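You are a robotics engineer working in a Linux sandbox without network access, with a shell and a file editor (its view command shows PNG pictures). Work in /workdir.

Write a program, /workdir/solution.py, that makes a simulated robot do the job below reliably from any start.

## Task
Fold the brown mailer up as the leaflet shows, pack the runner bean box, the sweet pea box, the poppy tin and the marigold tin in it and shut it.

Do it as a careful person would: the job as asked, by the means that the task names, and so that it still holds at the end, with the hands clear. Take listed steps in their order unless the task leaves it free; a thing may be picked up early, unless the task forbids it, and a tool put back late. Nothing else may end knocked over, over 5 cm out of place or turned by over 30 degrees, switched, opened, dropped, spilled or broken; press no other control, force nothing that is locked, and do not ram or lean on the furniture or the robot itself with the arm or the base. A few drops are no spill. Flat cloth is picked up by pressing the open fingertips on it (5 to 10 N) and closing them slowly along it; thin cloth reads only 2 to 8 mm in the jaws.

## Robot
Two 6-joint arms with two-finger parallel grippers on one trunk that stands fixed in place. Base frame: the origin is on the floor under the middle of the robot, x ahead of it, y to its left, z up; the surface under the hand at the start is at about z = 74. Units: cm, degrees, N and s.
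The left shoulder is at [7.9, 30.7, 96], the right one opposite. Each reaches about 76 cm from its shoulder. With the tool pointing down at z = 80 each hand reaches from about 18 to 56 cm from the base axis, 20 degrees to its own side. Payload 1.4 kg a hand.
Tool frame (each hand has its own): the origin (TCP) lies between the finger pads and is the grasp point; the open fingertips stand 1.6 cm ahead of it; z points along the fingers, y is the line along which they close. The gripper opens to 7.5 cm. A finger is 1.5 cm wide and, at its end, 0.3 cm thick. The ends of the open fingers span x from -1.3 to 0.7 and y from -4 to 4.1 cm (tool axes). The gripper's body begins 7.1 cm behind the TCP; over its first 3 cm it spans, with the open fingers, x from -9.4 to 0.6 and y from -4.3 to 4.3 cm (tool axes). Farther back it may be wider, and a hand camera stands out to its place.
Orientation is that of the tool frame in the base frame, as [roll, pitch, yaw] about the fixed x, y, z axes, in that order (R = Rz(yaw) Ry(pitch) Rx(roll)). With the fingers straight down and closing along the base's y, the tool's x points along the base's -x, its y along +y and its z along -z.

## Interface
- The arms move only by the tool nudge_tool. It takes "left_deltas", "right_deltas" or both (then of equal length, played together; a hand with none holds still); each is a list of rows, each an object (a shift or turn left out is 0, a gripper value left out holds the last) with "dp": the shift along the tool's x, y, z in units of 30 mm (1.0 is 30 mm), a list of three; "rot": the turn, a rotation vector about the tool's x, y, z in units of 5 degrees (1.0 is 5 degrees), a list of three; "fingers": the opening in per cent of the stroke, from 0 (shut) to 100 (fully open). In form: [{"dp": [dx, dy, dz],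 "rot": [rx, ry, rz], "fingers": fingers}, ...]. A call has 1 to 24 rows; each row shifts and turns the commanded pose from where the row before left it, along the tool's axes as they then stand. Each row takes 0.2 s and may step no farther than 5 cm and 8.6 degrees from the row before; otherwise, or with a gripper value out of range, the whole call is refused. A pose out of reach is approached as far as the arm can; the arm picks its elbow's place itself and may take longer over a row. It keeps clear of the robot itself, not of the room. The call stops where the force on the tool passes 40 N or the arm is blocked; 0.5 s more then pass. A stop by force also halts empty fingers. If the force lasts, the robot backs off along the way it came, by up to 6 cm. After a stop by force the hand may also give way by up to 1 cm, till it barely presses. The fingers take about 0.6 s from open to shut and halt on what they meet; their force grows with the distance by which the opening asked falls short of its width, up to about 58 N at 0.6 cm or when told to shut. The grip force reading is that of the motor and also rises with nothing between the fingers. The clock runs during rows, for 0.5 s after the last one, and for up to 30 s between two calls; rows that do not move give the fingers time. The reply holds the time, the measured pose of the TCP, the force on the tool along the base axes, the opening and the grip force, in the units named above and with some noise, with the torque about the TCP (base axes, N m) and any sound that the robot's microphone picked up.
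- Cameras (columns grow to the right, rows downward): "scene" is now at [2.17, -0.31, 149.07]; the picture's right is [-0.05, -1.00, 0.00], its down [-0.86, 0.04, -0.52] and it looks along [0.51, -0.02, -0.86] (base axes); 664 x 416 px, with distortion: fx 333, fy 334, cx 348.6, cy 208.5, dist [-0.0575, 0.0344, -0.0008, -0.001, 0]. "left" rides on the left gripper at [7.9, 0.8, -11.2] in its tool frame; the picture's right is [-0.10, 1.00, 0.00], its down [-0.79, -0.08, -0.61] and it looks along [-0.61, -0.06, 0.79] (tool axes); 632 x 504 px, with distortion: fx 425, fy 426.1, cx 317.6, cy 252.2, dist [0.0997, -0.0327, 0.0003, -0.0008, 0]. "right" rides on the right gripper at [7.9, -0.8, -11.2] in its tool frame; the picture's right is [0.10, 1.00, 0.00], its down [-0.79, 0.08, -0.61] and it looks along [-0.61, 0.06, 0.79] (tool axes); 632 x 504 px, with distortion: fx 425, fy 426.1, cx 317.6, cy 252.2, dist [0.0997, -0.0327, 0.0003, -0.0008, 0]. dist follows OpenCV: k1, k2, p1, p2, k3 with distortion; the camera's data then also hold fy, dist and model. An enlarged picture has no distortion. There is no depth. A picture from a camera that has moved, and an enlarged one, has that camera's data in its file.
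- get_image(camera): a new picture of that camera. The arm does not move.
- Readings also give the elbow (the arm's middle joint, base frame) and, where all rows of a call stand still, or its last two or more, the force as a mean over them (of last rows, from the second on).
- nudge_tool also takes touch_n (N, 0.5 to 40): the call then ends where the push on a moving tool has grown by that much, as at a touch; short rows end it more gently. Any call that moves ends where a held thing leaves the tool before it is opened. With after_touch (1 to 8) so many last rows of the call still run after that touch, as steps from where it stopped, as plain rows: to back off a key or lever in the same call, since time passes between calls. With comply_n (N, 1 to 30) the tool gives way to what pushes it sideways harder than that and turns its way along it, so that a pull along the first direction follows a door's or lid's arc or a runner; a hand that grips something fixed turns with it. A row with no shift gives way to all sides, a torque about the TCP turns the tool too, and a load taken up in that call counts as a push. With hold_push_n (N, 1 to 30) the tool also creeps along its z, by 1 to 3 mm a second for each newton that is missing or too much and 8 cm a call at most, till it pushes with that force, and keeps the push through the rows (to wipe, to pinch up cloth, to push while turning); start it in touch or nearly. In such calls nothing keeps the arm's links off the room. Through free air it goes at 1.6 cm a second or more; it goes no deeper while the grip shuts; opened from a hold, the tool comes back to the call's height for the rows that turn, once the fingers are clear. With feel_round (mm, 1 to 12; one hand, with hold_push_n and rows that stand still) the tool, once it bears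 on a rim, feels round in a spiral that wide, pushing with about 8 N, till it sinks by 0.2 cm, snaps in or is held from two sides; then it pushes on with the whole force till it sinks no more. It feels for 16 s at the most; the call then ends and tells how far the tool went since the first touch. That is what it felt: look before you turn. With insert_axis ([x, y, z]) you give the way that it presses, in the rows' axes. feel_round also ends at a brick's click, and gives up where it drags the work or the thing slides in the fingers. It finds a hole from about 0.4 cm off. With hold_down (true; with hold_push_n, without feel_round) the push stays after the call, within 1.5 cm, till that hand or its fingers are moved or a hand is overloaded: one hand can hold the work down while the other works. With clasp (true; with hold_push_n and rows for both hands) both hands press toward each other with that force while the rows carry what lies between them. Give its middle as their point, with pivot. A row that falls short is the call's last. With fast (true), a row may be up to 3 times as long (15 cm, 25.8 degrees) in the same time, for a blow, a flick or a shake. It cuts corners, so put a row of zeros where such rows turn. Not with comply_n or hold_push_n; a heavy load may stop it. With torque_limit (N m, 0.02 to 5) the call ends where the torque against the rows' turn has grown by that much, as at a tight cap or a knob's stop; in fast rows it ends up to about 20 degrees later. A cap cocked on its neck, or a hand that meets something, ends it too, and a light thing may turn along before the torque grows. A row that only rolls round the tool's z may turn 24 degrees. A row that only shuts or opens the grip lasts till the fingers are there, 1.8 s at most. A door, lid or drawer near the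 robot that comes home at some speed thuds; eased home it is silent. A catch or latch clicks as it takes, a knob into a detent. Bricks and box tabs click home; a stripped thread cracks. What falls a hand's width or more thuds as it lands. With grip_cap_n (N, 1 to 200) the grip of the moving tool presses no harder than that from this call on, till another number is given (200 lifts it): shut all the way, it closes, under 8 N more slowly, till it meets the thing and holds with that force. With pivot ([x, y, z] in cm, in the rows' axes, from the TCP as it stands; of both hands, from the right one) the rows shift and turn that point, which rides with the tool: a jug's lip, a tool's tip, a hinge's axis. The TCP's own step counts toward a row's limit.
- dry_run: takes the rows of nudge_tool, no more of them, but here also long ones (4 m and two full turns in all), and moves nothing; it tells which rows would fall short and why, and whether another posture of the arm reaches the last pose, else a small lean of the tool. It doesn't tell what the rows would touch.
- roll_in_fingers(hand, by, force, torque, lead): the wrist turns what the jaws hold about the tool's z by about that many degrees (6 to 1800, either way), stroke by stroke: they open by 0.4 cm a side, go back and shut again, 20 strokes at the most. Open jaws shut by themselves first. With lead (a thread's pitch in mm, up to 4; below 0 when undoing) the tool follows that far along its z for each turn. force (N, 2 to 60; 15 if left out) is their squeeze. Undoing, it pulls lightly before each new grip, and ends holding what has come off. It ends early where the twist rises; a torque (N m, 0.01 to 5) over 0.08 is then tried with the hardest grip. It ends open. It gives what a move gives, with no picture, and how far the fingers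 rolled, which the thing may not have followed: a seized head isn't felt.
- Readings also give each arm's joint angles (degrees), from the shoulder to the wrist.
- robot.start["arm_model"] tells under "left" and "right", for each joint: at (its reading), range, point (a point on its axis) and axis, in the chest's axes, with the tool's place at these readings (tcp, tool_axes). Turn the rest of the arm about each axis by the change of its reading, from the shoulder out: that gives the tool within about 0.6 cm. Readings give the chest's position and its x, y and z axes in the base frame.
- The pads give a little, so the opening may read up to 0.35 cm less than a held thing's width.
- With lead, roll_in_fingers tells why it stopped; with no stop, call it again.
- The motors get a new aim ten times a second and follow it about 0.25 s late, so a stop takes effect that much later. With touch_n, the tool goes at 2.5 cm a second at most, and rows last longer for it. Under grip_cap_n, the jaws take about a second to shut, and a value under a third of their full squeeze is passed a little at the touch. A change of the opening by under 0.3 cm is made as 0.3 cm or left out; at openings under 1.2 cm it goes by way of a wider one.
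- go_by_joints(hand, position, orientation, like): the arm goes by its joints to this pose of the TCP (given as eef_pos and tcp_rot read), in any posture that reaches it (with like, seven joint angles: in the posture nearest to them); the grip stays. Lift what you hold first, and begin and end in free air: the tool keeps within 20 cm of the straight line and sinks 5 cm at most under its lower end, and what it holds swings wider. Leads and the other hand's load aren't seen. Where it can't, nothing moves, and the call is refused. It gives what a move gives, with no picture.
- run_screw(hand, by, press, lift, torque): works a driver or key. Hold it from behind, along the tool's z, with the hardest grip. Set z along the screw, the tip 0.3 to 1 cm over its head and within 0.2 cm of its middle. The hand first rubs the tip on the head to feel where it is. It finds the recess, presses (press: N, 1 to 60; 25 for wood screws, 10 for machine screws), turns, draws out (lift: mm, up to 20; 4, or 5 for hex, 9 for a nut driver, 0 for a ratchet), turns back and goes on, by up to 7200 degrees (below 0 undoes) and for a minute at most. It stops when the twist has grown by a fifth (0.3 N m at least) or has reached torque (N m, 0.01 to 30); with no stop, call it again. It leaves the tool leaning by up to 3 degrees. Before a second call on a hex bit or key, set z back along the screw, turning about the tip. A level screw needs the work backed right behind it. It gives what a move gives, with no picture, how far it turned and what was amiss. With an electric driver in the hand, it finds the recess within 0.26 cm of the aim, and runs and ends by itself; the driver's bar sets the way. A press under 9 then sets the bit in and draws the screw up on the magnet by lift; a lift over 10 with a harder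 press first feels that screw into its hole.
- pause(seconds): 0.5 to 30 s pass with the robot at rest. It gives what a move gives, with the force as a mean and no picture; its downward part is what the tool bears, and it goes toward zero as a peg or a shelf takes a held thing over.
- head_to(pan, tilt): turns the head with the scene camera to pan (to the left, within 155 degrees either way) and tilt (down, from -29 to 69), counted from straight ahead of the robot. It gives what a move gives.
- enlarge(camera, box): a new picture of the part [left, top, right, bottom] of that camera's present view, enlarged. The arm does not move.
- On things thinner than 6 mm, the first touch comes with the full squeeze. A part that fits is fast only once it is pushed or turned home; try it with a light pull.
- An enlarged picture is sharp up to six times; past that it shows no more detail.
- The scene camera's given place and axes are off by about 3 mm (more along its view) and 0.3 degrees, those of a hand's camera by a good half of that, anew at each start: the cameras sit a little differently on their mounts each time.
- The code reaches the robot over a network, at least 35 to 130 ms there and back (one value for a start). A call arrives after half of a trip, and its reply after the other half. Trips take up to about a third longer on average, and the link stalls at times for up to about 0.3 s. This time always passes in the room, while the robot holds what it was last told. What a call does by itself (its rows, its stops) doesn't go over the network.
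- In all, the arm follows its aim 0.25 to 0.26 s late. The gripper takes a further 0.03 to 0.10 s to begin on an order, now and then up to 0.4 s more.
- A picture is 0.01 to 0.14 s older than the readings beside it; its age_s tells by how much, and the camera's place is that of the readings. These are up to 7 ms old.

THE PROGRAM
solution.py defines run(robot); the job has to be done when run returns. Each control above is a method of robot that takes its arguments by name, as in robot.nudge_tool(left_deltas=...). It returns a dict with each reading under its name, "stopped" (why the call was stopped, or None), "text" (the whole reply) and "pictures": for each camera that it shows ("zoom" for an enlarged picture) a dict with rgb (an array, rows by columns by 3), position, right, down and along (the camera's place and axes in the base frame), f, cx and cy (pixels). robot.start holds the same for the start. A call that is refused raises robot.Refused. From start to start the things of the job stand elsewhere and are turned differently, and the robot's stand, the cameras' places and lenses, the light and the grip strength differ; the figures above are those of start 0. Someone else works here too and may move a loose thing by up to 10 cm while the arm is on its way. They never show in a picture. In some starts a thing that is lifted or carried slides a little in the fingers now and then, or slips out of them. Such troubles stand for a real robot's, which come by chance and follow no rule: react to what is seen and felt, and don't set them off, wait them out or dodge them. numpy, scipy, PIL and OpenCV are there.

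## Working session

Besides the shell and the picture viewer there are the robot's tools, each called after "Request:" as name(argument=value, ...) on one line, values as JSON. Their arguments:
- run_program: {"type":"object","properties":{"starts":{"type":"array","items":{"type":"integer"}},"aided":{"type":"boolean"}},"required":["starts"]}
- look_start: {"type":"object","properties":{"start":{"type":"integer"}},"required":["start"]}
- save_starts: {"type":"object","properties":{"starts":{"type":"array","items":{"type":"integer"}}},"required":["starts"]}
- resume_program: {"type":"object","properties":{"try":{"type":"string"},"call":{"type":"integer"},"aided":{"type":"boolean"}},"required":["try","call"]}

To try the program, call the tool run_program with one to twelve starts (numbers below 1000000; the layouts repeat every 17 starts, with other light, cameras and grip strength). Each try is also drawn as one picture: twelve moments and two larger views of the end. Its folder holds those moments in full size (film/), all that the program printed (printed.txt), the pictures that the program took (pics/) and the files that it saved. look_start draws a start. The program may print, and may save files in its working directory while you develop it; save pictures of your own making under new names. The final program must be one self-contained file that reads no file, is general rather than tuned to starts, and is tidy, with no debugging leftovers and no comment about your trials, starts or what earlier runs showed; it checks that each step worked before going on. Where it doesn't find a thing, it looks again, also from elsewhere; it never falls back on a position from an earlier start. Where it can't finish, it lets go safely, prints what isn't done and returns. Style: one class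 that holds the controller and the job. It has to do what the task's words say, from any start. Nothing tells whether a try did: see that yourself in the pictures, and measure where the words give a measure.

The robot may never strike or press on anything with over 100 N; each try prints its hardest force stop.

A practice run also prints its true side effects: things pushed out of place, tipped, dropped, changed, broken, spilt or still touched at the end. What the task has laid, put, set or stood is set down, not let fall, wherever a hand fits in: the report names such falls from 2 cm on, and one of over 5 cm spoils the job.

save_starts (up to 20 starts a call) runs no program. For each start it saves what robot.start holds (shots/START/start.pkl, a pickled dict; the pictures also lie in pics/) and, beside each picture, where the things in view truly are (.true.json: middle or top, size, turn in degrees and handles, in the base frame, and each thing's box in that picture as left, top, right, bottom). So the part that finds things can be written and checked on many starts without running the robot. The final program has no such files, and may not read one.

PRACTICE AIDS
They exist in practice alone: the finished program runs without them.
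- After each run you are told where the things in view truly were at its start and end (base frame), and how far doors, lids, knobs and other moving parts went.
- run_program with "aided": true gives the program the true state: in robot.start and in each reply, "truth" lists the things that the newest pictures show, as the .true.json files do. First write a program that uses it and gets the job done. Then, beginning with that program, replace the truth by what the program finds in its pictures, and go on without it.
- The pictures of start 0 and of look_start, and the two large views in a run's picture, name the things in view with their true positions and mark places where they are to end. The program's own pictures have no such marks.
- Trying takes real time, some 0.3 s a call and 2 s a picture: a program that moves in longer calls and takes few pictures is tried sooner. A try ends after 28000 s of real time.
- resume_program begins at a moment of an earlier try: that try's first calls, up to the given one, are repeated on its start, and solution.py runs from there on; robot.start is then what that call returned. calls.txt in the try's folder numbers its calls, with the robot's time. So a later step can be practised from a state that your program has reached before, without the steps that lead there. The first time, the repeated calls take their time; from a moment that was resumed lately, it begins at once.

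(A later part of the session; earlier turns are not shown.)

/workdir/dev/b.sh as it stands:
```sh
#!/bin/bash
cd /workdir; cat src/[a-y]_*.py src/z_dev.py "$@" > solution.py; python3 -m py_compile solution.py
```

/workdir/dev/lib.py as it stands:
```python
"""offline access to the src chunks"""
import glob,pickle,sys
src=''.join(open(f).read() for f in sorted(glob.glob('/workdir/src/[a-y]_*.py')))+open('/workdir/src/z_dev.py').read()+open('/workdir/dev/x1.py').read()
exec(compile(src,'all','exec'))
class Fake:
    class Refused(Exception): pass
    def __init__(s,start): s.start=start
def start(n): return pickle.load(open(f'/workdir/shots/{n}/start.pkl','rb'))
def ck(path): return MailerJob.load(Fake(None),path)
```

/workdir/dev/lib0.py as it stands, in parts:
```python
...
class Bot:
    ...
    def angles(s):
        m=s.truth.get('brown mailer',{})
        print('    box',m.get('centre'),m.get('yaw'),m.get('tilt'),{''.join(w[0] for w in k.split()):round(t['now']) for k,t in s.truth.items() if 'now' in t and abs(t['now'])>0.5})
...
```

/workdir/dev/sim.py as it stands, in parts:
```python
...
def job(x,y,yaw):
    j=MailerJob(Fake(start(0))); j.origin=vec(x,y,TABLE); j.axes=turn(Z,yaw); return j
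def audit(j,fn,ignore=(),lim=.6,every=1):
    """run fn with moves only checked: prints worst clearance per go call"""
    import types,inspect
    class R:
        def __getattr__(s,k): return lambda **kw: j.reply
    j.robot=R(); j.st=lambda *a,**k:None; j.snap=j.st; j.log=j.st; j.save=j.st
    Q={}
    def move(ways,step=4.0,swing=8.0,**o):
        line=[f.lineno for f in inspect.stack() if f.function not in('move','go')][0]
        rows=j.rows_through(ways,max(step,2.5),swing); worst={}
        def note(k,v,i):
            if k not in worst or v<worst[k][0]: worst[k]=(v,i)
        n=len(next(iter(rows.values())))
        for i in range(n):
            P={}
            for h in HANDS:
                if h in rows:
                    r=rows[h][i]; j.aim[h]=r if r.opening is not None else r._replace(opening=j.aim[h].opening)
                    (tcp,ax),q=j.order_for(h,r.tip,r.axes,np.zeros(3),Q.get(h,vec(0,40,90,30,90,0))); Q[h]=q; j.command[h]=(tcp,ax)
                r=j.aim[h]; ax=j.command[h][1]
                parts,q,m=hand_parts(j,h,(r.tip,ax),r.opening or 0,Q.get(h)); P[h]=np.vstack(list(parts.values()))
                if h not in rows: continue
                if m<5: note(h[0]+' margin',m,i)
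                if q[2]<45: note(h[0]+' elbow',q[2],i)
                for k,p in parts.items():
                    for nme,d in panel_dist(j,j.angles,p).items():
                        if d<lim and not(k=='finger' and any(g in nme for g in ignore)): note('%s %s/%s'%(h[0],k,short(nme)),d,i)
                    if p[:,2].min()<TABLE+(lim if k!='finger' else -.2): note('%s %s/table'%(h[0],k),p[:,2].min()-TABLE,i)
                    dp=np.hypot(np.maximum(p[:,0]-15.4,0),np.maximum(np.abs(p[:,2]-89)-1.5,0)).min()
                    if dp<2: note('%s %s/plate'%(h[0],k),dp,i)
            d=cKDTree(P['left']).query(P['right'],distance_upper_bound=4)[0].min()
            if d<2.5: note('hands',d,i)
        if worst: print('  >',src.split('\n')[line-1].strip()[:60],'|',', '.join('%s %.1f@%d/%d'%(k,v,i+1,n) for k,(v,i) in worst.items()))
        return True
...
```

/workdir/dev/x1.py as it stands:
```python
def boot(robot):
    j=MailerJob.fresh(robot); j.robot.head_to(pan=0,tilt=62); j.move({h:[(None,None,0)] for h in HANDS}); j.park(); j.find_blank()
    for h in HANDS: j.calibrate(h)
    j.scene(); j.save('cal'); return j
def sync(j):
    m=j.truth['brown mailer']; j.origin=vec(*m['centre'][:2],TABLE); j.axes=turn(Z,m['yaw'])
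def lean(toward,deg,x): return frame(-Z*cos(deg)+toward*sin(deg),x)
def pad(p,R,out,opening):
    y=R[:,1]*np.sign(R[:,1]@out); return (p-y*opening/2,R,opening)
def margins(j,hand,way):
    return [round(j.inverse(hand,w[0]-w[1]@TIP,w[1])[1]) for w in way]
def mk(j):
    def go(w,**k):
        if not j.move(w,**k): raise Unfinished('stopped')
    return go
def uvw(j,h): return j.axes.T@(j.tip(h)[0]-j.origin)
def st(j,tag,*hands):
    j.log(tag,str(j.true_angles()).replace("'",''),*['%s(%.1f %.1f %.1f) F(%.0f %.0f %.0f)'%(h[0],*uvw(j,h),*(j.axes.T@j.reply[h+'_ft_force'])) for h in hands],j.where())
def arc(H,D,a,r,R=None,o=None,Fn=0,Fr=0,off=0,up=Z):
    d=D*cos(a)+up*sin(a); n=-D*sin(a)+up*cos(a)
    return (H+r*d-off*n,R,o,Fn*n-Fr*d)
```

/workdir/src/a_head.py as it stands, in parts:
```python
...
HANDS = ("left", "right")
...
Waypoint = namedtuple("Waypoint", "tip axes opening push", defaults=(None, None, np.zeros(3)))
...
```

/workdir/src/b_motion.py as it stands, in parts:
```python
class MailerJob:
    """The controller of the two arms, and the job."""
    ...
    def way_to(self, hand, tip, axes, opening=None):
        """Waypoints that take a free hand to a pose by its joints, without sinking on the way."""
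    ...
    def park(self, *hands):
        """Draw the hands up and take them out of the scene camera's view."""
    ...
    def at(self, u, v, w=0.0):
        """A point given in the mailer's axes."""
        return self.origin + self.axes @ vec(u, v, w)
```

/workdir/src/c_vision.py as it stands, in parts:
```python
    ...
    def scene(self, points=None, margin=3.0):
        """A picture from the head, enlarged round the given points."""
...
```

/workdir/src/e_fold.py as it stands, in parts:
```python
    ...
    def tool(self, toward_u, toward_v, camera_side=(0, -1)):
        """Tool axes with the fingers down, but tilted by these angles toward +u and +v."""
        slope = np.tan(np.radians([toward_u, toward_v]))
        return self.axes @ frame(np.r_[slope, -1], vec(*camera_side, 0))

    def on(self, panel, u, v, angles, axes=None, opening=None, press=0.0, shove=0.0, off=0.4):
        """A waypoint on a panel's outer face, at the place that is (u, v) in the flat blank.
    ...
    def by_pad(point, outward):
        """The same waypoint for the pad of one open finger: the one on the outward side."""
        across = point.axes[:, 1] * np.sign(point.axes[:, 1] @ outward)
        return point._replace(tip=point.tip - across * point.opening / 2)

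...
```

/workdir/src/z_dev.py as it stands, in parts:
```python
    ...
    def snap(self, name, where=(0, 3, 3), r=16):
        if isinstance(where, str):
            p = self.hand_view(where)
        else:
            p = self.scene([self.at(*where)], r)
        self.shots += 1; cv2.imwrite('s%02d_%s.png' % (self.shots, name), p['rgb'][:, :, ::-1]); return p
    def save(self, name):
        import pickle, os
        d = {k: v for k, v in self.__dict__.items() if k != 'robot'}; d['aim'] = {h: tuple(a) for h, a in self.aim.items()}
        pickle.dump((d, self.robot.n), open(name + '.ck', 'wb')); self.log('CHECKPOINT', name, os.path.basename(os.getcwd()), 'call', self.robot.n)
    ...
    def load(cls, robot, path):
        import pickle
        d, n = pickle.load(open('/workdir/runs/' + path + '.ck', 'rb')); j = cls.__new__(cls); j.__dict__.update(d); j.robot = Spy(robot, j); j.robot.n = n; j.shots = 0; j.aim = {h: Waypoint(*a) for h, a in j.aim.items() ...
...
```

```bash
cd /workdir; cat >> src/g_lid.py <<'E'

    def tuck(self):
        """One hand stands behind the back wall; the other swings the lid down by its flap."""
        def flap(lid, angle, press=0.0, off=0.45):
            axes = self.tool(12, np.interp(lid + angle, (50, 170), (28, 58)))
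            return self.on("flap", 0, 25.8, {"lid": lid, "flap": angle}, axes, 0, press, off=off)

        def stop(push=0.0, u=1.5, v=6.7):
            return Waypoint(self.at(u, v, 2.5), self.tool(-64, -4), 0, -push * self.axes[:, 1])

        lid, angle = self.angles["lid"], self.angles["flap"]
        self.go({"right": self.way_to("right", stop(u=18).tip + 4 * Z, stop().axes, 0) + [stop(u=12, v=7.7), stop(v=7.7), stop()],
                 "left": self.way_to("left", *flap(lid, angle, off=5)[:3]) + [flap(lid, angle, off=1)]})
        self.st("ready", *HANDS)
        for lid, angle, press, push in ((10, 62, 2, 0), (30, 72, 2.5, 0), (46, 80, 3.5, 1), (53, 98, 6, 3),
                                        (57, 114, 7, 5), (70, 112, 7, 5)):
            self.go({"left": [flap(lid, angle, press)], "right": [stop(push)]}, step=1.2)
            self.st("lid %d %d" % (lid, angle), *HANDS)
        self.snap("tucked", (0, 0, 6), 13)
        self.go({"left": [flap(71, 100, 1)], "right": [stop()]}, step=1)
        self.st("eased", *HANDS)
        self.go({"right": [stop(v=8), (self.at(8, 8, 12), None), (self.at(1, -2, 12), self.tool(-45, 15))]})
        self.st("over", *HANDS)
        self.go({"right": [(self.at(1, -2.5, 8), None, 0, -2 * Z)], "left": [(self.at(-2, -10, 9), None)]}, step=1)
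        self.st("taken", *HANDS)
        for force in (4, 8, 14, 20):
            self.go({"right": [(self.at(1, -3.2, 6.3), None, 0, -force * Z)]}, step=1)
            self.st("press %d" % force, "right")
        self.go({"right": [(self.at(1, -3.2, 6.3), None), (self.at(3, -3.2, 14), None)]}, step=1)
        self.st("free")
E
cat > /tmp/t2.py <<'E'
exec(open('/workdir/dev/sim.py').read())
TRAY={'front':90,'back':90,'lid':0,'flap':46,'left wing':98,'right wing':98}
for h in HANDS: TRAY.update({h+' front ear':90,h+' back ear':90,h+' outer':90,h+' top':80,h+' inner':100})
for xc in (38,42,45):
    print(xc); j=job(xc,0,-90); j.angles=TRAY
    def f():
        j.park(); j.tuck(); j.park()
    audit(j,f,ignore=('flap',))
E
python3 /tmp/t2.py
cat > dev/e29.py <<'E'
def run(robot):
    j=MailerJob.load(robot,'054_start3/wings')
    j.tuck(); j.park(); j.snap('b',(0,3,6),14); j.sync(); j.st('end'); j.robot.pause(seconds=20); j.scene(); j.st('later'); j.save('shut')
E
dev/b.sh dev/x1.py dev/e29.py
```

```text
38
  > self.go({"right": self.way_to("right", stop(u=18).tip + 4 *  | r finger/back 0.1@20/20, r finger/lid 0.2@20/20, r finger/rbe 0.3@20/20, r finger/rw 0.3@20/20, r finger/ro 0.2@20/20, r body/back 0.3@20/20, r body/lid 0.2@20/20, r body/rbe 0.3@20/20, r body/rw 0.3@20/20, r body/ro 0.1@20/20, r body/rt 0.6@20/20, r body/ri 0.6@20/20
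  > self.go({"left": [flap(lid, angle, press)], "right": [stop(p | r finger/back 0.1@1/2, r finger/lid 0.2@1/2, r finger/rbe 0.3@1/2, r finger/rw 0.3@1/2, r finger/ro 0.2@1/2, r body/back 0.3@1/2, r body/lid 0.2@1/2, r body/rbe 0.3@1/2, r body/rw 0.3@1/2, r body/ro 0.1@1/2, r body/rt 0.6@1/2, r body/ri 0.6@1/2
  > self.go({"left": [flap(lid, angle, press)], "right": [stop(p | r finger/back 0.1@1/2, r finger/lid 0.2@1/2, r finger/rbe 0.3@1/2, r finger/rw 0.3@1/2, r finger/ro 0.2@1/2, r body/back 0.3@1/2, r body/lid 0.2@1/2, r body/rbe 0.3@1/2, r body/rw 0.3@1/2, r body/ro 0.1@1/2, r body/rt 0.6@1/2, r body/ri 0.6@1/2
  > self.go({"left": [flap(lid, angle, press)], "right": [stop(p | l cam/plate 0.0@2/2, r finger/back 0.1@1/2, r finger/lid 0.2@1/2, r finger/rbe 0.3@1/2, r finger/rw 0.3@1/2, r finger/ro 0.2@1/2, r body/back 0.3@1/2, r body/lid 0.2@1/2, r body/rbe 0.3@1/2, r body/rw 0.3@1/2, r body/ro 0.1@1/2, r body/rt 0.6@1/2, r body/ri 0.6@1/2
  > self.go({"left": [flap(lid, angle, press)], "right": [stop(p | l cam/plate 0.0@1/2, r finger/back 0.1@1/2, r finger/lid 0.2@1/2, r finger/rbe 0.3@1/2, r finger/rw 0.3@1/2, r finger/ro 0.2@1/2, r body/back 0.3@1/2, r body/lid 0.2@1/2, r body/rbe 0.3@1/2, r body/rw 0.3@1/2, r body/ro 0.1@1/2, r body/rt 0.6@1/2, r body/ri 0.6@1/2, l wrist/plate 0.2@2/2
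  > self.go({"left": [flap(lid, angle, press)], "right": [stop(p | l wrist/plate 0.0@1/1, r finger/back 0.1@1/1, r finger/lid 0.2@1/1, r finger/rbe 0.3@1/1, r finger/rw 0.3@1/1, r finger/ro 0.2@1/1, r body/back 0.3@1/1, r body/lid 0.2@1/1, r body/rbe 0.3@1/1, r body/rw 0.3@1/1, r body/ro 0.1@1/1, r body/rt 0.6@1/1, r body/ri 0.6@1/1
  > self.go({"left": [flap(lid, angle, press)], "right": [stop(p | l finger/front -0.3@1/1, l wrist/plate 0.0@1/1, r finger/back 0.1@1/1, r finger/lid 0.2@1/1, r finger/rbe 0.3@1/1, r finger/rw 0.3@1/1, r finger/ro 0.2@1/1, r body/back 0.3@1/1, r body/lid 0.2@1/1, r body/rbe 0.3@1/1, r body/rw 0.3@1/1, r body/ro 0.1@1/1, r body/rt 0.6@1/1, r body/ri 0.6@1/1
  > self.go({"left": [flap(71, 100, 1)], "right": [stop()]}, ste | l finger/front -0.1@2/3, l wrist/plate 0.0@1/3, r finger/back 0.1@1/3, r finger/lid 0.2@1/3, r finger/rbe 0.3@1/3, r finger/rw 0.3@1/3, r finger/ro 0.2@1/3, r body/back 0.3@1/3, r body/lid 0.2@1/3, r body/rbe 0.3@1/3, r body/rw 0.3@1/3, r body/ro 0.1@1/3, r body/rt 0.6@1/3, r body/ri 0.6@1/3, l body/plate 1.8@3/3
  > self.go({"right": [stop(v=8), (self.at(8, 8, 12), None), (se | r finger/lid -2.3@6/8, r finger/rw -3.1@6/8, r body/flap -2.0@8/8
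  > self.go({"right": [(self.at(1, -2.5, 8), None, 0, -2 * Z)],  | l body/plate 1.4@1/3, l cam/plate 0.0@3/3, l wrist/plate 0.0@1/3, r finger/lid 0.6@1/3, r finger/rw -1.1@3/3, r body/lid 0.4@1/3, r body/flap -3.1@1/3, r body/rw -0.9@3/3
  > self.go({"right": [(self.at(1, -3.2, 6.3), None, 0, -force * | r finger/rw -1.2@1/1, r body/flap 0.3@1/1, r body/rw -2.2@1/1
  > self.go({"right": [(self.at(1, -3.2, 6.3), None, 0, -force * | r finger/rw -1.2@1/2, r body/flap 0.3@1/2, r body/rw -2.2@1/2
  > self.go({"right": [(self.at(1, -3.2, 6.3), None, 0, -force * | r finger/rw -1.2@1/2, r body/flap 0.3@1/2, r body/rw -2.2@1/2
  > self.go({"right": [(self.at(1, -3.2, 6.3), None, 0, -force * | r finger/rw -1.2@1/2, r body/flap 0.3@1/2, r body/rw -2.2@1/2
  > self.go({"right": [(self.at(1, -3.2, 6.3), None), (self.at(3 | r finger/rw -1.7@8/11, r body/flap -2.0@9/11, r body/rw -2.2@1/11
  > self.move({hand: [(np.r_[self.aim[hand].tip[:2], TABLE + 13] | l cam/plate 0.0@1/1, l wrist/plate 1.3@1/1
  > self.move({hand: self.way_to(hand, vec(34, -42 * SIDE[hand], | l cam/plate 0.0@1/19, r finger/rw 0.5@2/19
42
  > self.go({"right": self.way_to("right", stop(u=18).tip + 4 *  | r finger/back 0.1@21/21, r finger/lid 0.2@21/21, r finger/rbe 0.3@21/21, r finger/rw 0.3@21/21, r finger/ro 0.1@21/21, r body/back 0.3@21/21, r body/lid 0.2@21/21, r body/rbe 0.3@21/21, r body/rw 0.3@21/21, r body/ro 0.1@21/21, r body/rt 0.6@21/21, r body/ri 0.6@21/21
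  > self.go({"left": [flap(lid, angle, press)], "right": [stop(p | r finger/back 0.1@1/2, r finger/lid 0.2@1/2, r finger/rbe 0.3@1/2, r finger/rw 0.3@1/2, r finger/ro 0.1@1/2, r body/back 0.3@1/2, r body/lid 0.2@1/2, r body/rbe 0.3@1/2, r body/rw 0.3@1/2, r body/ro 0.1@1/2, r body/rt 0.6@1/2, r body/ri 0.6@1/2
  > self.go({"left": [flap(lid, angle, press)], "right": [stop(p | r finger/back 0.1@1/2, r finger/lid 0.2@1/2, r finger/rbe 0.3@1/2, r finger/rw 0.3@1/2, r finger/ro 0.1@1/2, r body/back 0.3@1/2, r body/lid 0.2@1/2, r body/rbe 0.3@1/2, r body/rw 0.3@1/2, r body/ro 0.1@1/2, r body/rt 0.6@1/2, r body/ri 0.6@1/2
  > self.go({"left": [flap(lid, angle, press)], "right": [stop(p | r finger/back 0.1@1/2, r finger/lid 0.2@1/2, r finger/rbe 0.3@1/2, r finger/rw 0.3@1/2, r finger/ro 0.1@1/2, r body/back 0.3@1/2, r body/lid 0.2@1/2, r body/rbe 0.3@1/2, r body/rw 0.3@1/2, r body/ro 0.1@1/2, r body/rt 0.6@1/2, r body/ri 0.6@1/2
  > self.go({"left": [flap(lid, angle, press)], "right": [stop(p | r finger/back 0.1@1/2, r finger/lid 0.2@1/2, r finger/rbe 0.3@1/2, r finger/rw 0.3@1/2, r finger/ro 0.1@1/2, r body/back 0.3@1/2, r body/lid 0.2@1/2, r body/rbe 0.3@1/2, r body/rw 0.3@1/2, r body/ro 0.1@1/2, r body/rt 0.6@1/2, r body/ri 0.6@1/2
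  > self.go({"left": [flap(lid, angle, press)], "right": [stop(p | r finger/back 0.1@1/1, r finger/lid 0.2@1/1, r finger/rbe 0.3@1/1, r finger/rw 0.3@1/1, r finger/ro 0.1@1/1, r body/back 0.3@1/1, r body/lid 0.2@1/1, r body/rbe 0.3@1/1, r body/rw 0.3@1/1, r body/ro 0.1@1/1, r body/rt 0.6@1/1, r body/ri 0.6@1/1
  > self.go({"left": [flap(lid, angle, press)], "right": [stop(p | l finger/front -0.3@1/1, l wrist/plate 2.0@1/1, r finger/back 0.1@1/1, r finger/lid 0.2@1/1, r finger/rbe 0.3@1/1, r finger/rw 0.3@1/1, r finger/ro 0.1@1/1, r body/back 0.3@1/1, r body/lid 0.2@1/1, r body/rbe 0.3@1/1, r body/rw 0.3@1/1, r body/ro 0.1@1/1, r body/rt 0.6@1/1, r body/ri 0.6@1/1
  > self.go({"left": [flap(71, 100, 1)], "right": [stop()]}, ste | l finger/front -0.1@2/3, l wrist/plate 1.3@3/3, r finger/back 0.1@1/3, r finger/lid 0.2@1/3, r finger/rbe 0.3@1/3, r finger/rw 0.3@1/3, r finger/ro 0.1@1/3, r body/back 0.3@1/3, r body/lid 0.2@1/3, r body/rbe 0.3@1/3, r body/rw 0.3@1/3, r body/ro 0.1@1/3, r body/rt 0.6@1/3, r body/ri 0.6@1/3
  > self.go({"right": [stop(v=8), (self.at(8, 8, 12), None), (se | r finger/lid -2.3@6/8, r finger/rw -3.1@6/8, r body/flap -2.0@8/8
  > self.go({"right": [(self.at(1, -2.5, 8), None, 0, -2 * Z)],  | l wrist/plate 0.0@1/3, r finger/lid 0.6@1/3, r finger/rw -1.1@3/3, r body/lid 0.5@1/3, r body/flap -3.1@1/3, r body/rw -0.9@3/3, l cam/plate 1.8@3/3
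  > self.go({"right": [(self.at(1, -3.2, 6.3), None, 0, -force * | r finger/rw -1.2@1/1, r body/flap 0.3@1/1, r body/rw -2.2@1/1
  > self.go({"right": [(self.at(1, -3.2, 6.3), None, 0, -force * | r finger/rw -1.2@1/2, r body/flap 0.3@1/2, r body/rw -2.2@1/2
  > self.go({"right": [(self.at(1, -3.2, 6.3), None, 0, -force * | r finger/rw -1.2@1/2, r body/flap 0.3@1/2, r body/rw -2.2@1/2
  > self.go({"right": [(self.at(1, -3.2, 6.3), None, 0, -force * | r finger/rw -1.2@1/2, r body/flap 0.3@1/2, r body/rw -2.2@1/2
  > self.go({"right": [(self.at(1, -3.2, 6.3), None), (self.at(3 | r finger/rw -1.7@8/11, r body/flap -2.0@9/11, r body/rw -2.2@1/11
  > self.move({hand: [(np.r_[self.aim[hand].tip[:2], TABLE + 13] | l cam/plate 0.0@1/1, l wrist/plate 1.1@1/1
  > self.move({hand: self.way_to(hand, vec(34, -42 * SIDE[hand], | l cam/plate 0.0@1/17
45
  > self.go({"right": self.way_to("right", stop(u=18).tip + 4 *  | r elbow 41.1@16/22, r finger/back 0.1@22/22, r finger/lid 0.2@22/22, r finger/rbe 0.3@22/22, r finger/rw 0.3@22/22, r finger/ro 0.1@22/22, r body/back 0.3@22/22, r body/lid 0.2@22/22, r body/rbe 0.3@22/22, r body/rw 0.2@22/22, r body/ro 0.1@22/22, r body/rt 0.6@22/22, r body/ri 0.6@22/22
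  > self.go({"left": [flap(lid, angle, press)], "right": [stop(p | r finger/back 0.1@1/2, r finger/lid 0.2@1/2, r finger/rbe 0.3@1/2, r finger/rw 0.3@1/2, r finger/ro 0.1@1/2, r body/back 0.3@1/2, r body/lid 0.2@1/2, r body/rbe 0.3@1/2, r body/rw 0.2@1/2, r body/ro 0.1@1/2, r body/rt 0.6@1/2, r body/ri 0.6@1/2
  > self.go({"left": [flap(lid, angle, press)], "right": [stop(p | r finger/back 0.1@1/2, r finger/lid 0.2@1/2, r finger/rbe 0.3@1/2, r finger/rw 0.3@1/2, r finger/ro 0.1@1/2, r body/back 0.3@1/2, r body/lid 0.2@1/2, r body/rbe 0.3@1/2, r body/rw 0.2@1/2, r body/ro 0.1@1/2, r body/rt 0.6@1/2, r body/ri 0.6@1/2
  > self.go({"left": [flap(lid, angle, press)], "right": [stop(p | r finger/back 0.1@1/2, r finger/lid 0.2@1/2, r finger/rbe 0.3@1/2, r finger/rw 0.3@1/2, r finger/ro 0.1@1/2, r body/back 0.3@1/2, r body/lid 0.2@1/2, r body/rbe 0.3@1/2, r body/rw 0.2@1/2, r body/ro 0.1@1/2, r body/rt 0.6@1/2, r body/ri 0.6@1/2
  > self.go({"left": [flap(lid, angle, press)], "right": [stop(p | r finger/back 0.1@1/2, r finger/lid 0.2@1/2, r finger/rbe 0.3@1/2, r finger/rw 0.3@1/2, r finger/ro 0.1@1/2, r body/back 0.3@1/2, r body/lid 0.2@1/2, r body/rbe 0.3@1/2, r body/rw 0.2@1/2, r body/ro 0.1@1/2, r body/rt 0.6@1/2, r body/ri 0.6@1/2
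  > self.go({"left": [flap(lid, angle, press)], "right": [stop(p | r finger/back 0.1@1/1, r finger/lid 0.2@1/1, r finger/rbe 0.3@1/1, r finger/rw 0.3@1/1, r finger/ro 0.1@1/1, r body/back 0.3@1/1, r body/lid 0.2@1/1, r body/rbe 0.3@1/1, r body/rw 0.2@1/1, r body/ro 0.1@1/1, r body/rt 0.6@1/1, r body/ri 0.6@1/1
  > self.go({"left": [flap(lid, angle, press)], "right": [stop(p | l finger/front -0.3@1/1, r finger/back 0.1@1/1, r finger/lid 0.2@1/1, r finger/rbe 0.3@1/1, r finger/rw 0.3@1/1, r finger/ro 0.1@1/1, r body/back 0.3@1/1, r body/lid 0.2@1/1, r body/rbe 0.3@1/1, r body/rw 0.2@1/1, r body/ro 0.1@1/1, r body/rt 0.6@1/1, r body/ri 0.6@1/1
  > self.go({"left": [flap(71, 100, 1)], "right": [stop()]}, ste | l finger/front -0.1@2/3, r finger/back 0.1@1/3, r finger/lid 0.2@1/3, r finger/rbe 0.3@1/3, r finger/rw 0.3@1/3, r finger/ro 0.1@1/3, r body/back 0.3@1/3, r body/lid 0.2@1/3, r body/rbe 0.3@1/3, r body/rw 0.2@1/3, r body/ro 0.1@1/3, r body/rt 0.6@1/3, r body/ri 0.6@1/3
  > self.go({"right": [stop(v=8), (self.at(8, 8, 12), None), (se | r finger/lid -2.3@6/8, r finger/rw -3.1@6/8, r body/flap -2.0@8/8
  > self.go({"right": [(self.at(1, -2.5, 8), None, 0, -2 * Z)],  | r finger/lid 0.6@1/3, r finger/rw -1.1@3/3, r body/lid 0.5@1/3, r body/flap -3.1@1/3, l wrist/plate 0.1@3/3, r body/rw -0.9@3/3
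  > self.go({"right": [(self.at(1, -3.2, 6.3), None, 0, -force * | r finger/rw -1.2@1/1, r body/flap 0.3@1/1, r body/rw -2.2@1/1
  > self.go({"right": [(self.at(1, -3.2, 6.3), None, 0, -force * | r finger/rw -1.2@1/2, r body/flap 0.3@1/2, r body/rw -2.2@1/2
  > self.go({"right": [(self.at(1, -3.2, 6.3), None, 0, -force * | r finger/rw -1.2@1/2, r body/flap 0.3@1/2, r body/rw -2.2@1/2
  > self.go({"right": [(self.at(1, -3.2, 6.3), None, 0, -force * | r finger/rw -1.2@1/2, r body/flap 0.3@1/2, r body/rw -2.2@1/2
  > self.go({"right": [(self.at(1, -3.2, 6.3), None), (self.at(3 | r finger/rw -1.7@8/11, r body/flap -2.0@9/11, r body/rw -2.2@1/11
  > self.move({hand: [(np.r_[self.aim[hand].tip[:2], TABLE + 13] | l cam/plate 1.2@1/1
```

```bash
cd /workdir; python3 - <<'E'
s=open('src/g_lid.py').read()
i=s.index("    def tuck(self)")
s=s[:i]+'''    def tuck(self):
        """One hand stands behind the back wall; the other swings the lid down by its flap."""
        ahead = self.axes[:, 1]

        def flap(lid, angle, press=0.0, opening=5.5, off=0.25):
            axes = self.tool(18, 30, (-1, 0))
            return self.by_pad(self.on("flap", 0, 25.9, {"lid": lid, "flap": angle}, axes, opening, press, off=off), -ahead)

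        def top(lid, press, opening=7):
            axes = self.tool(18, 8, (-1, 0))
            return self.by_pad(self.on("lid", 0, 19.5, {"lid": lid}, axes, opening, press, off=0.3), ahead)

        def stop(push=0.0, u=0.5, v=6.7):
            return Waypoint(self.at(u, v, 2.5), self.tool(-62, -15), 0, -push * ahead)

        lid, angle = self.angles["lid"], self.angles["flap"]
        self.go({"right": self.way_to("right", stop(u=16).tip + 4 * Z, stop().axes, 0) + [stop(u=10, v=7.7), stop(v=7.7), stop()],
                 "left": self.way_to("left", *flap(lid, angle, off=4)[:3]) + [flap(lid, angle, off=1)]})
        self.st("ready", *HANDS)
        for lid, angle, press, push in ((10, 62, 2, 0), (30, 72, 2.5, 0), (46, 80, 3.5, 1), (53, 98, 6, 3),
                                        (57, 114, 7, 5), (68, 112, 7, 5)):
            self.go({"left": [flap(lid, angle, press)], "right": [stop(push)]}, step=1.2)
            self.st("lid %d %d" % (lid, angle), *HANDS)
        self.snap("tucked", (0, 0, 6), 13)
        self.go({"left": [flap(68, 110, 7, 3.3)]}, step=1)
        self.st("closed", *HANDS)
        self.go({"left": [top(71, 2, 4.5), top(73, 2)], "right": [stop()]}, step=1)
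        self.st("taken", *HANDS)
        for force in (3, 8, 14, 20):
            self.go({"left": [top(90, force)]}, step=1)
            self.st("press %d" % force, "left")
        self.go({"left": [top(90, 0), top(50, 0)], "right": [stop(v=8.5), stop(u=14, v=8.5)]}, step=1.5)
        self.st("free")
'''
open('src/g_lid.py','w').write(s)
s=open('dev/sim.py').read()
s=s.replace("""        if worst: print(""","""        worst={k:v for k,v in worst.items() if v[0]<seen.get(k,99)-.3}; seen.update({k:v[0] for k,v in worst.items()})
        if worst: print(""").replace("    Q={}\n","    Q={}; seen={}\n").replace("[:60]","[:45]")
s=s.replace("if d<lim and not(k=='finger' and any(g in nme for g in ignore))","if d<lim and not(k=='finger' and any(g in nme for g in ignore)) and not any(g in nme for g in skip)").replace("lim=.6,every=1","lim=.6,skip=()")
open('dev/sim.py','w').write(s)
E
sed -i "s/ignore=('flap',))/skip=('flap','lid','wing','ear'))/" /tmp/t2.py; python3 /tmp/t2.py; dev/b.sh dev/x1.py dev/e29.py
```

```text
38
  > self.go({"right": self.way_to("right", stop(u | r finger/back 0.1@21/21
  > self.go({"left": [flap(68, 110, 7, 3.3)]}, st | l finger/front 0.6@1/1
42
  > self.go({"right": self.way_to("right", stop(u | r finger/back 0.1@21/21
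  > self.go({"left": [flap(68, 110, 7, 3.3)]}, st | l finger/front 0.6@1/1
  > self.go({"left": [top(90, 0), top(50, 0)], "r | r elbow 35.7@13/13
45
  > self.go({"right": self.way_to("right", stop(u | r elbow 1.0@21/21, r margin -864.7@16/21, r cam/table -7.1@16/21, r wrist/table -11.8@17/21, r body/table -10.4@17/21, r fore/table -11.9@17/21, r finger/table -7.8@17/21, r finger/floor -1.3@21/21, r finger/back -1.1@21/21, r finger/ro 0.0@18/21, r finger/ri 0.5@21/21
  > self.go({"left": [flap(68, 110, 7, 3.3)]}, st | l finger/front 0.6@1/1
  > self.go({"left": [top(90, 0), top(50, 0)], "r | r finger/back -2.1@6/13, r finger/ro -0.6@8/13, r finger/ri -0.5@6/13, r body/table -10.9@13/13, r wrist/table -13.5@13/13, r fore/table -13.2@13/13
  > self.move({hand: self.way_to(hand, vec(34, -4 | r margin -12110.9@171/274, r fore/plate 0.0@96/274, r body/plate 0.0@139/274, r wrist/plate 0.0@139/274, r cam/plate 0.0@141/274, r finger/plate 0.0@141/274
```

```bash
cd /workdir; python3 - <<'E'
s=open('src/g_lid.py').read()
s=s.replace("self.tool(-62, -15)","self.tool(-58, -7)").replace("stop(u=16).tip + 4 * Z","stop(u=15, v=6).tip + 6 * Z").replace("[stop(v=8.5), stop(u=14, v=8.5)]","[stop(v=7.7), stop(u=10, v=7.7)]")
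open('src/g_lid.py','w').write(s)
E
python3 /tmp/t2.py | head -12; dev/b.sh dev/x1.py dev/e29.py
```

```text
38
  > self.go({"right": self.way_to("right", stop(u | r finger/back 0.1@21/21, r body/back 0.6@21/21, r body/ro 0.5@21/21
  > self.go({"left": [flap(68, 110, 7, 3.3)]}, st | l finger/front 0.6@1/1
42
  > self.go({"right": self.way_to("right", stop(u | r finger/back 0.1@21/21, r body/back 0.6@21/21, r body/ro 0.5@21/21
  > self.go({"left": [flap(68, 110, 7, 3.3)]}, st | l finger/front 0.6@1/1
45
  > self.go({"right": self.way_to("right", stop(u | r elbow 44.0@17/21, r finger/back 0.1@21/21, r body/back 0.6@21/21, r body/ro 0.5@21/21
  > self.go({"left": [flap(68, 110, 7, 3.3)]}, st | l finger/front 0.6@1/1
  > self.move({hand: [(np.r_[self.aim[hand].tip[: | r elbow 38.9@3/3
```

Request:
resume_program(try="054_start3", call=179, aided=true)

```text
start 3: the program ran to its end; ended at 526 s after 20 calls; force stops 0; side effects: none; picture: runs/055_start3/film.png
truly, at the start (base frame, cm): brown mailer middle [42.8, -4.8, 74.1], turned 15.0 degrees; runner bean box middle [44.5, 31.6, 75.0], turned -125.0 degrees; brown mailer inside top [42.7, -4.4, 74.3], turned 15.0 degrees; sweet pea box middle [24.1, 35.1, 74.9], turned -125.0 degrees; poppy tin middle [36.2, -25.3, 74.8], turned 72.0 degrees; marigold tin middle [29.0, -36.9, 74.8], turned 46.0 degrees; brown mailer left lid wing middle [27.8, 8.9, 74.1], turned to 0.0 degrees (shut 90.0, open 0.0); brown mailer lid middle [38.5, 11.6, 74.1], turned to -0.0 degrees (shut 90.0, open 0.0); brown mailer tuck flap middle [36.5, 19.4, 74.1], turned to -0.0 degrees (shut 90.0, open 0.0); brown mailer left front ear middle [33.1, -16.0, 74.1], turned to -0.0 degrees (shut 90.0, open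 0.0); brown mailer left wall top middle [27.1, -8.9, 74.1], turned to 0.0 degrees (shut 90.0, open 0.0); brown mailer left outer wall middle [30.2, -8.1, 74.1], turned to -0.0 degrees (shut 90.0, open 0.0); brown mailer left inner wall middle [24.0, -9.7, 74.1], turned to 0.0 degrees (shut 90.0, open 0.0); brown mailer left back ear middle [28.8, 0.2, 74.1], turned to 0.0 degrees (shut 90.0, open 0.0); brown mailer back wall middle [40.6, 3.5, 74.1], turned to -0.0 degrees (shut 90.0, open 0.0); brown mailer right lid wing middle [49.2, 14.5, 74.1], turned to 0.0 degrees (shut 90.0, open 0.0)
truly, at the end (base frame, cm): brown mailer middle [42.2, -0.2, 74.1], turned -97.0 degrees; runner bean box middle [44.5, 31.6, 75.0], turned -125.0 degrees; sweet pea box middle [24.1, 35.1, 74.9], turned -125.0 degrees; poppy tin middle [34.3, -25.7, 74.8], turned 96.0 degrees; marigold tin middle [29.0, -36.9, 74.8], turned 46.0 degrees; brown mailer right wall top middle [41.0, -9.9, 80.0], turned to 79.6 degrees (shut 90.0, open 0.0); brown mailer left wall top middle [43.3, 9.5, 80.0], turned to 80.4 degrees (shut 90.0, open 0.0); brown mailer right outer wall middle [41.0, -10.2, 77.1], turned to 89.6 degrees (shut 90.0, open 0.0); brown mailer right front ear middle [37.9, -9.5, 76.9], turned to 89.5 degrees (shut 90.0, open 0.0); brown mailer left front ear middle [40.1, 9.9, 76.9], turned to 89.5 degrees (shut 90.0, open 0.0); brown mailer right inner wall middle [41.1, -9.5, 77.2], turned to 99.5 degrees (shut 90.0, open 0.0); brown mailer left outer wall middle [43.3, 9.9, 77.1], turned to 89.6 degrees (shut 90.0, open 0.0); brown mailer right lid wing middle [41.2, -8.8, 77.6], turned to 97.4 degrees (shut 90.0, open 0.0); brown mailer left inner wall middle [43.3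, 9.2, 77.2], turned to 98.8 degrees (shut 90.0, open 0.0); brown mailer left lid wing middle [43.2, 8.4, 77.6], turned to 98.1 degrees (shut 90.0, open 0.0); brown mailer lid middle [42.2, -0.2, 79.7], turned to 91.3 degrees (shut 90.0, open 0.0)
truly, parts that move: brown mailer left lid wing turns from 90 (shut) to 0 (open) degrees: 0 at the start, -0.7 to 166.9 on the way, 98.1 at the end; brown mailer lid turns from 90 (shut) to 0 (open) degrees: -0 at the start, -0.3 to 91.3 on the way, 91.3 at the end; brown mailer tuck flap turns from 90 (shut) to 0 (open) degrees: -0 at the start, -0 to 116.5 on the way, 88.2 at the end; brown mailer left front ear turns from 90 (shut) to 0 (open) degrees: -0 at the start, -0 to 89.5 on the way, 89.5 at the end; brown mailer left wall top turns from 90 (shut) to 0 (open) degrees: 0 at the start, 0 to 80.4 on the way, 80.4 at the end; brown mailer left outer wall turns from 90 (shut) to 0 (open) degrees: -0 at the start, -0 to 89.6 on the way, 89.6 at the end; brown mailer left inner wall turns from 90 (shut) to 0 (open) degrees: 0 at the start, 0 to 98.9 on the way, 98.8 at the end; brown mailer left back ear turns from 90 (shut) to 0 (open) degrees: 0 at the start, 0 to 0 on the way, 0 at the end
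[482] ready {llw:98 tf:46 lwt:80 low:90 liw:99 bw:90 rlw:98 fw:90 row:90 rwt:80 riw:100 rfe:90} l(-0.1 6.9 21.1) F(1 2 1) r(0.3 6.5 2.2) F(0 4 -1) box 0.0 -0.2 0.1/0
[483] lid 10 62 {llw:98 l:9 tf:64 liw:99 bw:91 rlw:98 fw:90 row:90 rwt:80 riw:100 rfe:90} l(-0.1 3.4 19.3) F(1 4 4) r(0.3 6.5 2.2) F(-0 1 -1) box 0.0 -0.3 0.1/0
[485] lid 30 72 {llw:98 l:30 tf:76 bw:91 rlw:98 fw:90 row:90 rwt:80 riw:100 rfe:90} l(-0.1 -0.3 16.7) F(1 2 4) r(0.3 6.5 2.2) F(-1 1 -1) box 0.0 -0.3 0.1/0
[486] lid 46 80 {llw:98 l:49 tf:81 bw:91 rlw:98 fw:90 row:90 rwt:80 riw:100 rfe:90} l(-0.3 -2.5 13.5) F(4 0 4) r(0.3 6.4 2.3) F(1 -5 2) box 0.0 -0.2 0.1/0
[488] lid 53 98 {llw:98 l:57 tf:95 lwt:80 bw:91 rlw:97 fw:90 row:90 rwt:80 riw:100 rfe:90} l(-0.6 -2.2 11.7) F(3 -3 4) r(0.2 6.7 2.7) F(2 -1 2) box -0.1 0.2 0.1/-3
[489] lid 57 114 {llw:98 l:66 tf:111 lwt:80 bw:91 rlw:97 fw:90 row:90 rwt:80 riw:100} l(-0.7 -1.0 11.1) F(-1 -6 4) r(0.2 6.9 2.6) F(2 13 -2) box -0.1 0.3 0.8/-3 tilt 6
[490] lid 68 112 {llw:98 l:73 tf:116 lwt:80 bw:91 rlw:97 fw:90 row:90 rwt:80 riw:100} l(-0.6 -1.1 9.6) F(-4 -9 5) r(0.3 6.9 2.5) F(-1 8 0) box -0.1 0.3 0.8/-3 tilt 6
[491] closed {llw:98 l:73 tf:116 lwt:80 bw:91 rlw:97 fw:90 row:90 rwt:80 riw:100} l(-0.8 -1.6 9.0) F(-2 -4 3) r(0.5 7.2 2.5) F(0 7 0) box -0.2 0.6 1.0/-6 tilt 8
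[492] taken {llw:98 l:66 tf:103 lwt:80 bw:91 rlw:97 fw:89 row:90 rwt:80 riw:100} l(0.1 -4.5 8.7) F(1 1 3) r(0.7 6.8 2.3) F(-0 -1 -0) box 0.2 -0.1 0.1/-6
[494] press 3 {llw:98 l:86 tf:93 lwt:80 liw:99 bw:91 rlw:97 fw:89 row:90 rwt:80 riw:100} l(-0.0 -5.0 6.2) F(1 -0 3) box 0.2 -0.1 0.1/-6
[495] press 8 {llw:98 l:91 tf:88 lwt:80 liw:99 bw:91 rlw:97 fw:89 row:90 riw:100 rfe:90} l(-0.4 -5.3 5.5) F(-1 -3 7) box 0.1 -0.3 0.1/-6
[496] press 14 {llw:98 l:91 tf:88 lwt:80 liw:99 bw:91 rlw:97 fw:89 riw:100 rfe:90} l(-0.5 -5.4 5.4) F(1 0 14) box 0.1 -0.3 0.1/-6
[497] press 20 {llw:98 l:91 tf:88 lwt:80 liw:99 bw:91 rlw:97 fw:89 riw:100 rfe:90} l(-0.7 -5.6 5.0) F(1 -1 20) box 0.1 -0.3 0.1/-6
[500] free {llw:98 l:91 tf:88 lwt:80 liw:99 bw:91 rlw:97 fw:89 row:90 rwt:80 riw:100 rfe:90} box 0.2 -0.2 0.1/-6
[505] end {llw:98 l:91 lfe:90 lwt:80 low:90 liw:99 rlw:97 row:90 rwt:80 riw:100 rfe:90} box 0.0 0.0 0.1/0
[505] later {llw:98 l:91 lfe:90 lwt:80 low:90 liw:99 rlw:97 row:90 rwt:80 riw:100 rfe:90} box 0.0 0.0 0.1/0
[505] CHECKPOINT shut 055_start3 call 199
```

View /workdir/runs/055_start3/s02_b.png

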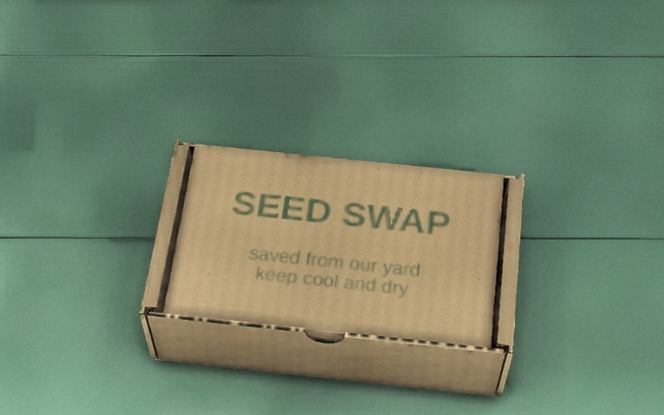

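```bash
cd /workdir
python3 - <<'E'
import json,glob,numpy as np,pickle
for n in range(17):
    T={}
    for f in glob.glob(f'/workdir/shots/{n}/pics/*scene*.true.json'):
        d=json.load(open(f)); 
        for t in (d if isinstance(d,list) else d.get('things',d)): T[t['name']]=t
    m=T.get('brown mailer')
    print(n,'M',m and (m['centre'][:2],m['yaw']),*['%s(%.0f,%.0f,%.0f)'%(k[:3],*T[k]['centre'][:2],T[k]['yaw']) if k in T else k[:3]+'?' for k in ('runner bean box','sweet pea box','poppy tin','marigold tin')],[k for k in T if 'mailer' not in k and 'box' not in k and 'tin' not in k])
E
```

```text
0 M ([55.4, -15.8], 89.0) run(48,15,-145) swe(37,35,-101) pop(38,-38,-77) mar(48,-46,-144) []
1 M ([47.0, 2.0], 14.0) run(58,48,133) swe(44,52,-102) pop(46,-21,118) mar(64,-13,-31) []
2 M ([32.7, -10.1], -87.0) run(51,32,-116) swe(47,10,110) pop(40,-43,119) mar(48,-28,106) []
3 M ([42.8, -4.8], 15.0) run(44,32,-125) swe(24,35,-125) pop(36,-25,72) mar(29,-37,46) []
4 M ([41.8, 10.0], -134.0) run(48,46,-160) swe(28,48,-8) pop(57,-28,-115) mar(37,-20,-13) []
5 M ([44.4, 10.1], -32.0) run(50,45,175) swe(34,42,-149) pop(52,-28,91) mar(51,-16,45) []
6 M ([46.3, -3.5], -104.0) run(61,25,-72) swe(38,27,-17) pop(58,-40,-125) mar(51,-29,-82) []
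7 M ([46.2, -4.8], -161.0) run(41,14,20) swe(44,28,178) pop(39,-46,137) mar(35,-34,-121) []
8 M ([39.4, -6.9], -82.0) run(51,18,-42) swe(31,38,104) pop(44,-44,118) mar(61,-44,-31) []
9 M ([31.3, -0.2], -99.0) run(33,36,43) swe(49,18,-130) pop(40,-33,-169) mar(40,-22,-69) []
10 M ([45.4, 3.2], 100.0) run(41,35,108) swe(55,42,-108) pop(34,-26,-87) mar(55,-25,164) []
11 M ([55.2, -15.1], 109.0) run? swe(41,11,163) pop(64,-48,128) mar(51,-40,-94) []
12 M ([40.6, 2.8], -98.0) run(60,26,107) swe(40,34,64) pop(44,-26,-159) mar(58,-24,-19) []
13 M ([27.0, 11.5], -123.0) run(43,44,-136) swe(31,42,-174) pop(41,-24,-62) mar(23,-31,-159) []
14 M ([41.6, -19.6], 13.0) run(59,9,-46) swe(47,26,68) pop(44,-50,111) mar(37,-39,-14) []
15 M ([40.2, 15.1], 88.0) run(35,54,-53) swe(28,44,92) pop(30,-24,-115) mar(58,-15,98) []
16 M ([41.5, 8.9], 59.0) run(64,35,46) swe(45,37,-119) pop(54,-20,-43) mar(32,-18,1) []
```

```bash
cd /workdir; ls shots/0/pics; python3 - <<'E'
import pickle,cv2,numpy as np
ims=[pickle.load(open(f'shots/{n}/start.pkl','rb'))['pictures']['scene']['rgb'][:,:,::-1] for n in (0,1,7,11,13,14)]
cv2.imwrite('pics/a.png',np.vstack([np.hstack(ims[i:i+2]) for i in (0,2,4)]))
E
```

```text
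000_left.json
000_left.png
000_left.true.json
000_right.json
000_right.png
000_right.true.json
000_scene.json
000_scene.png
000_scene.true.json
```

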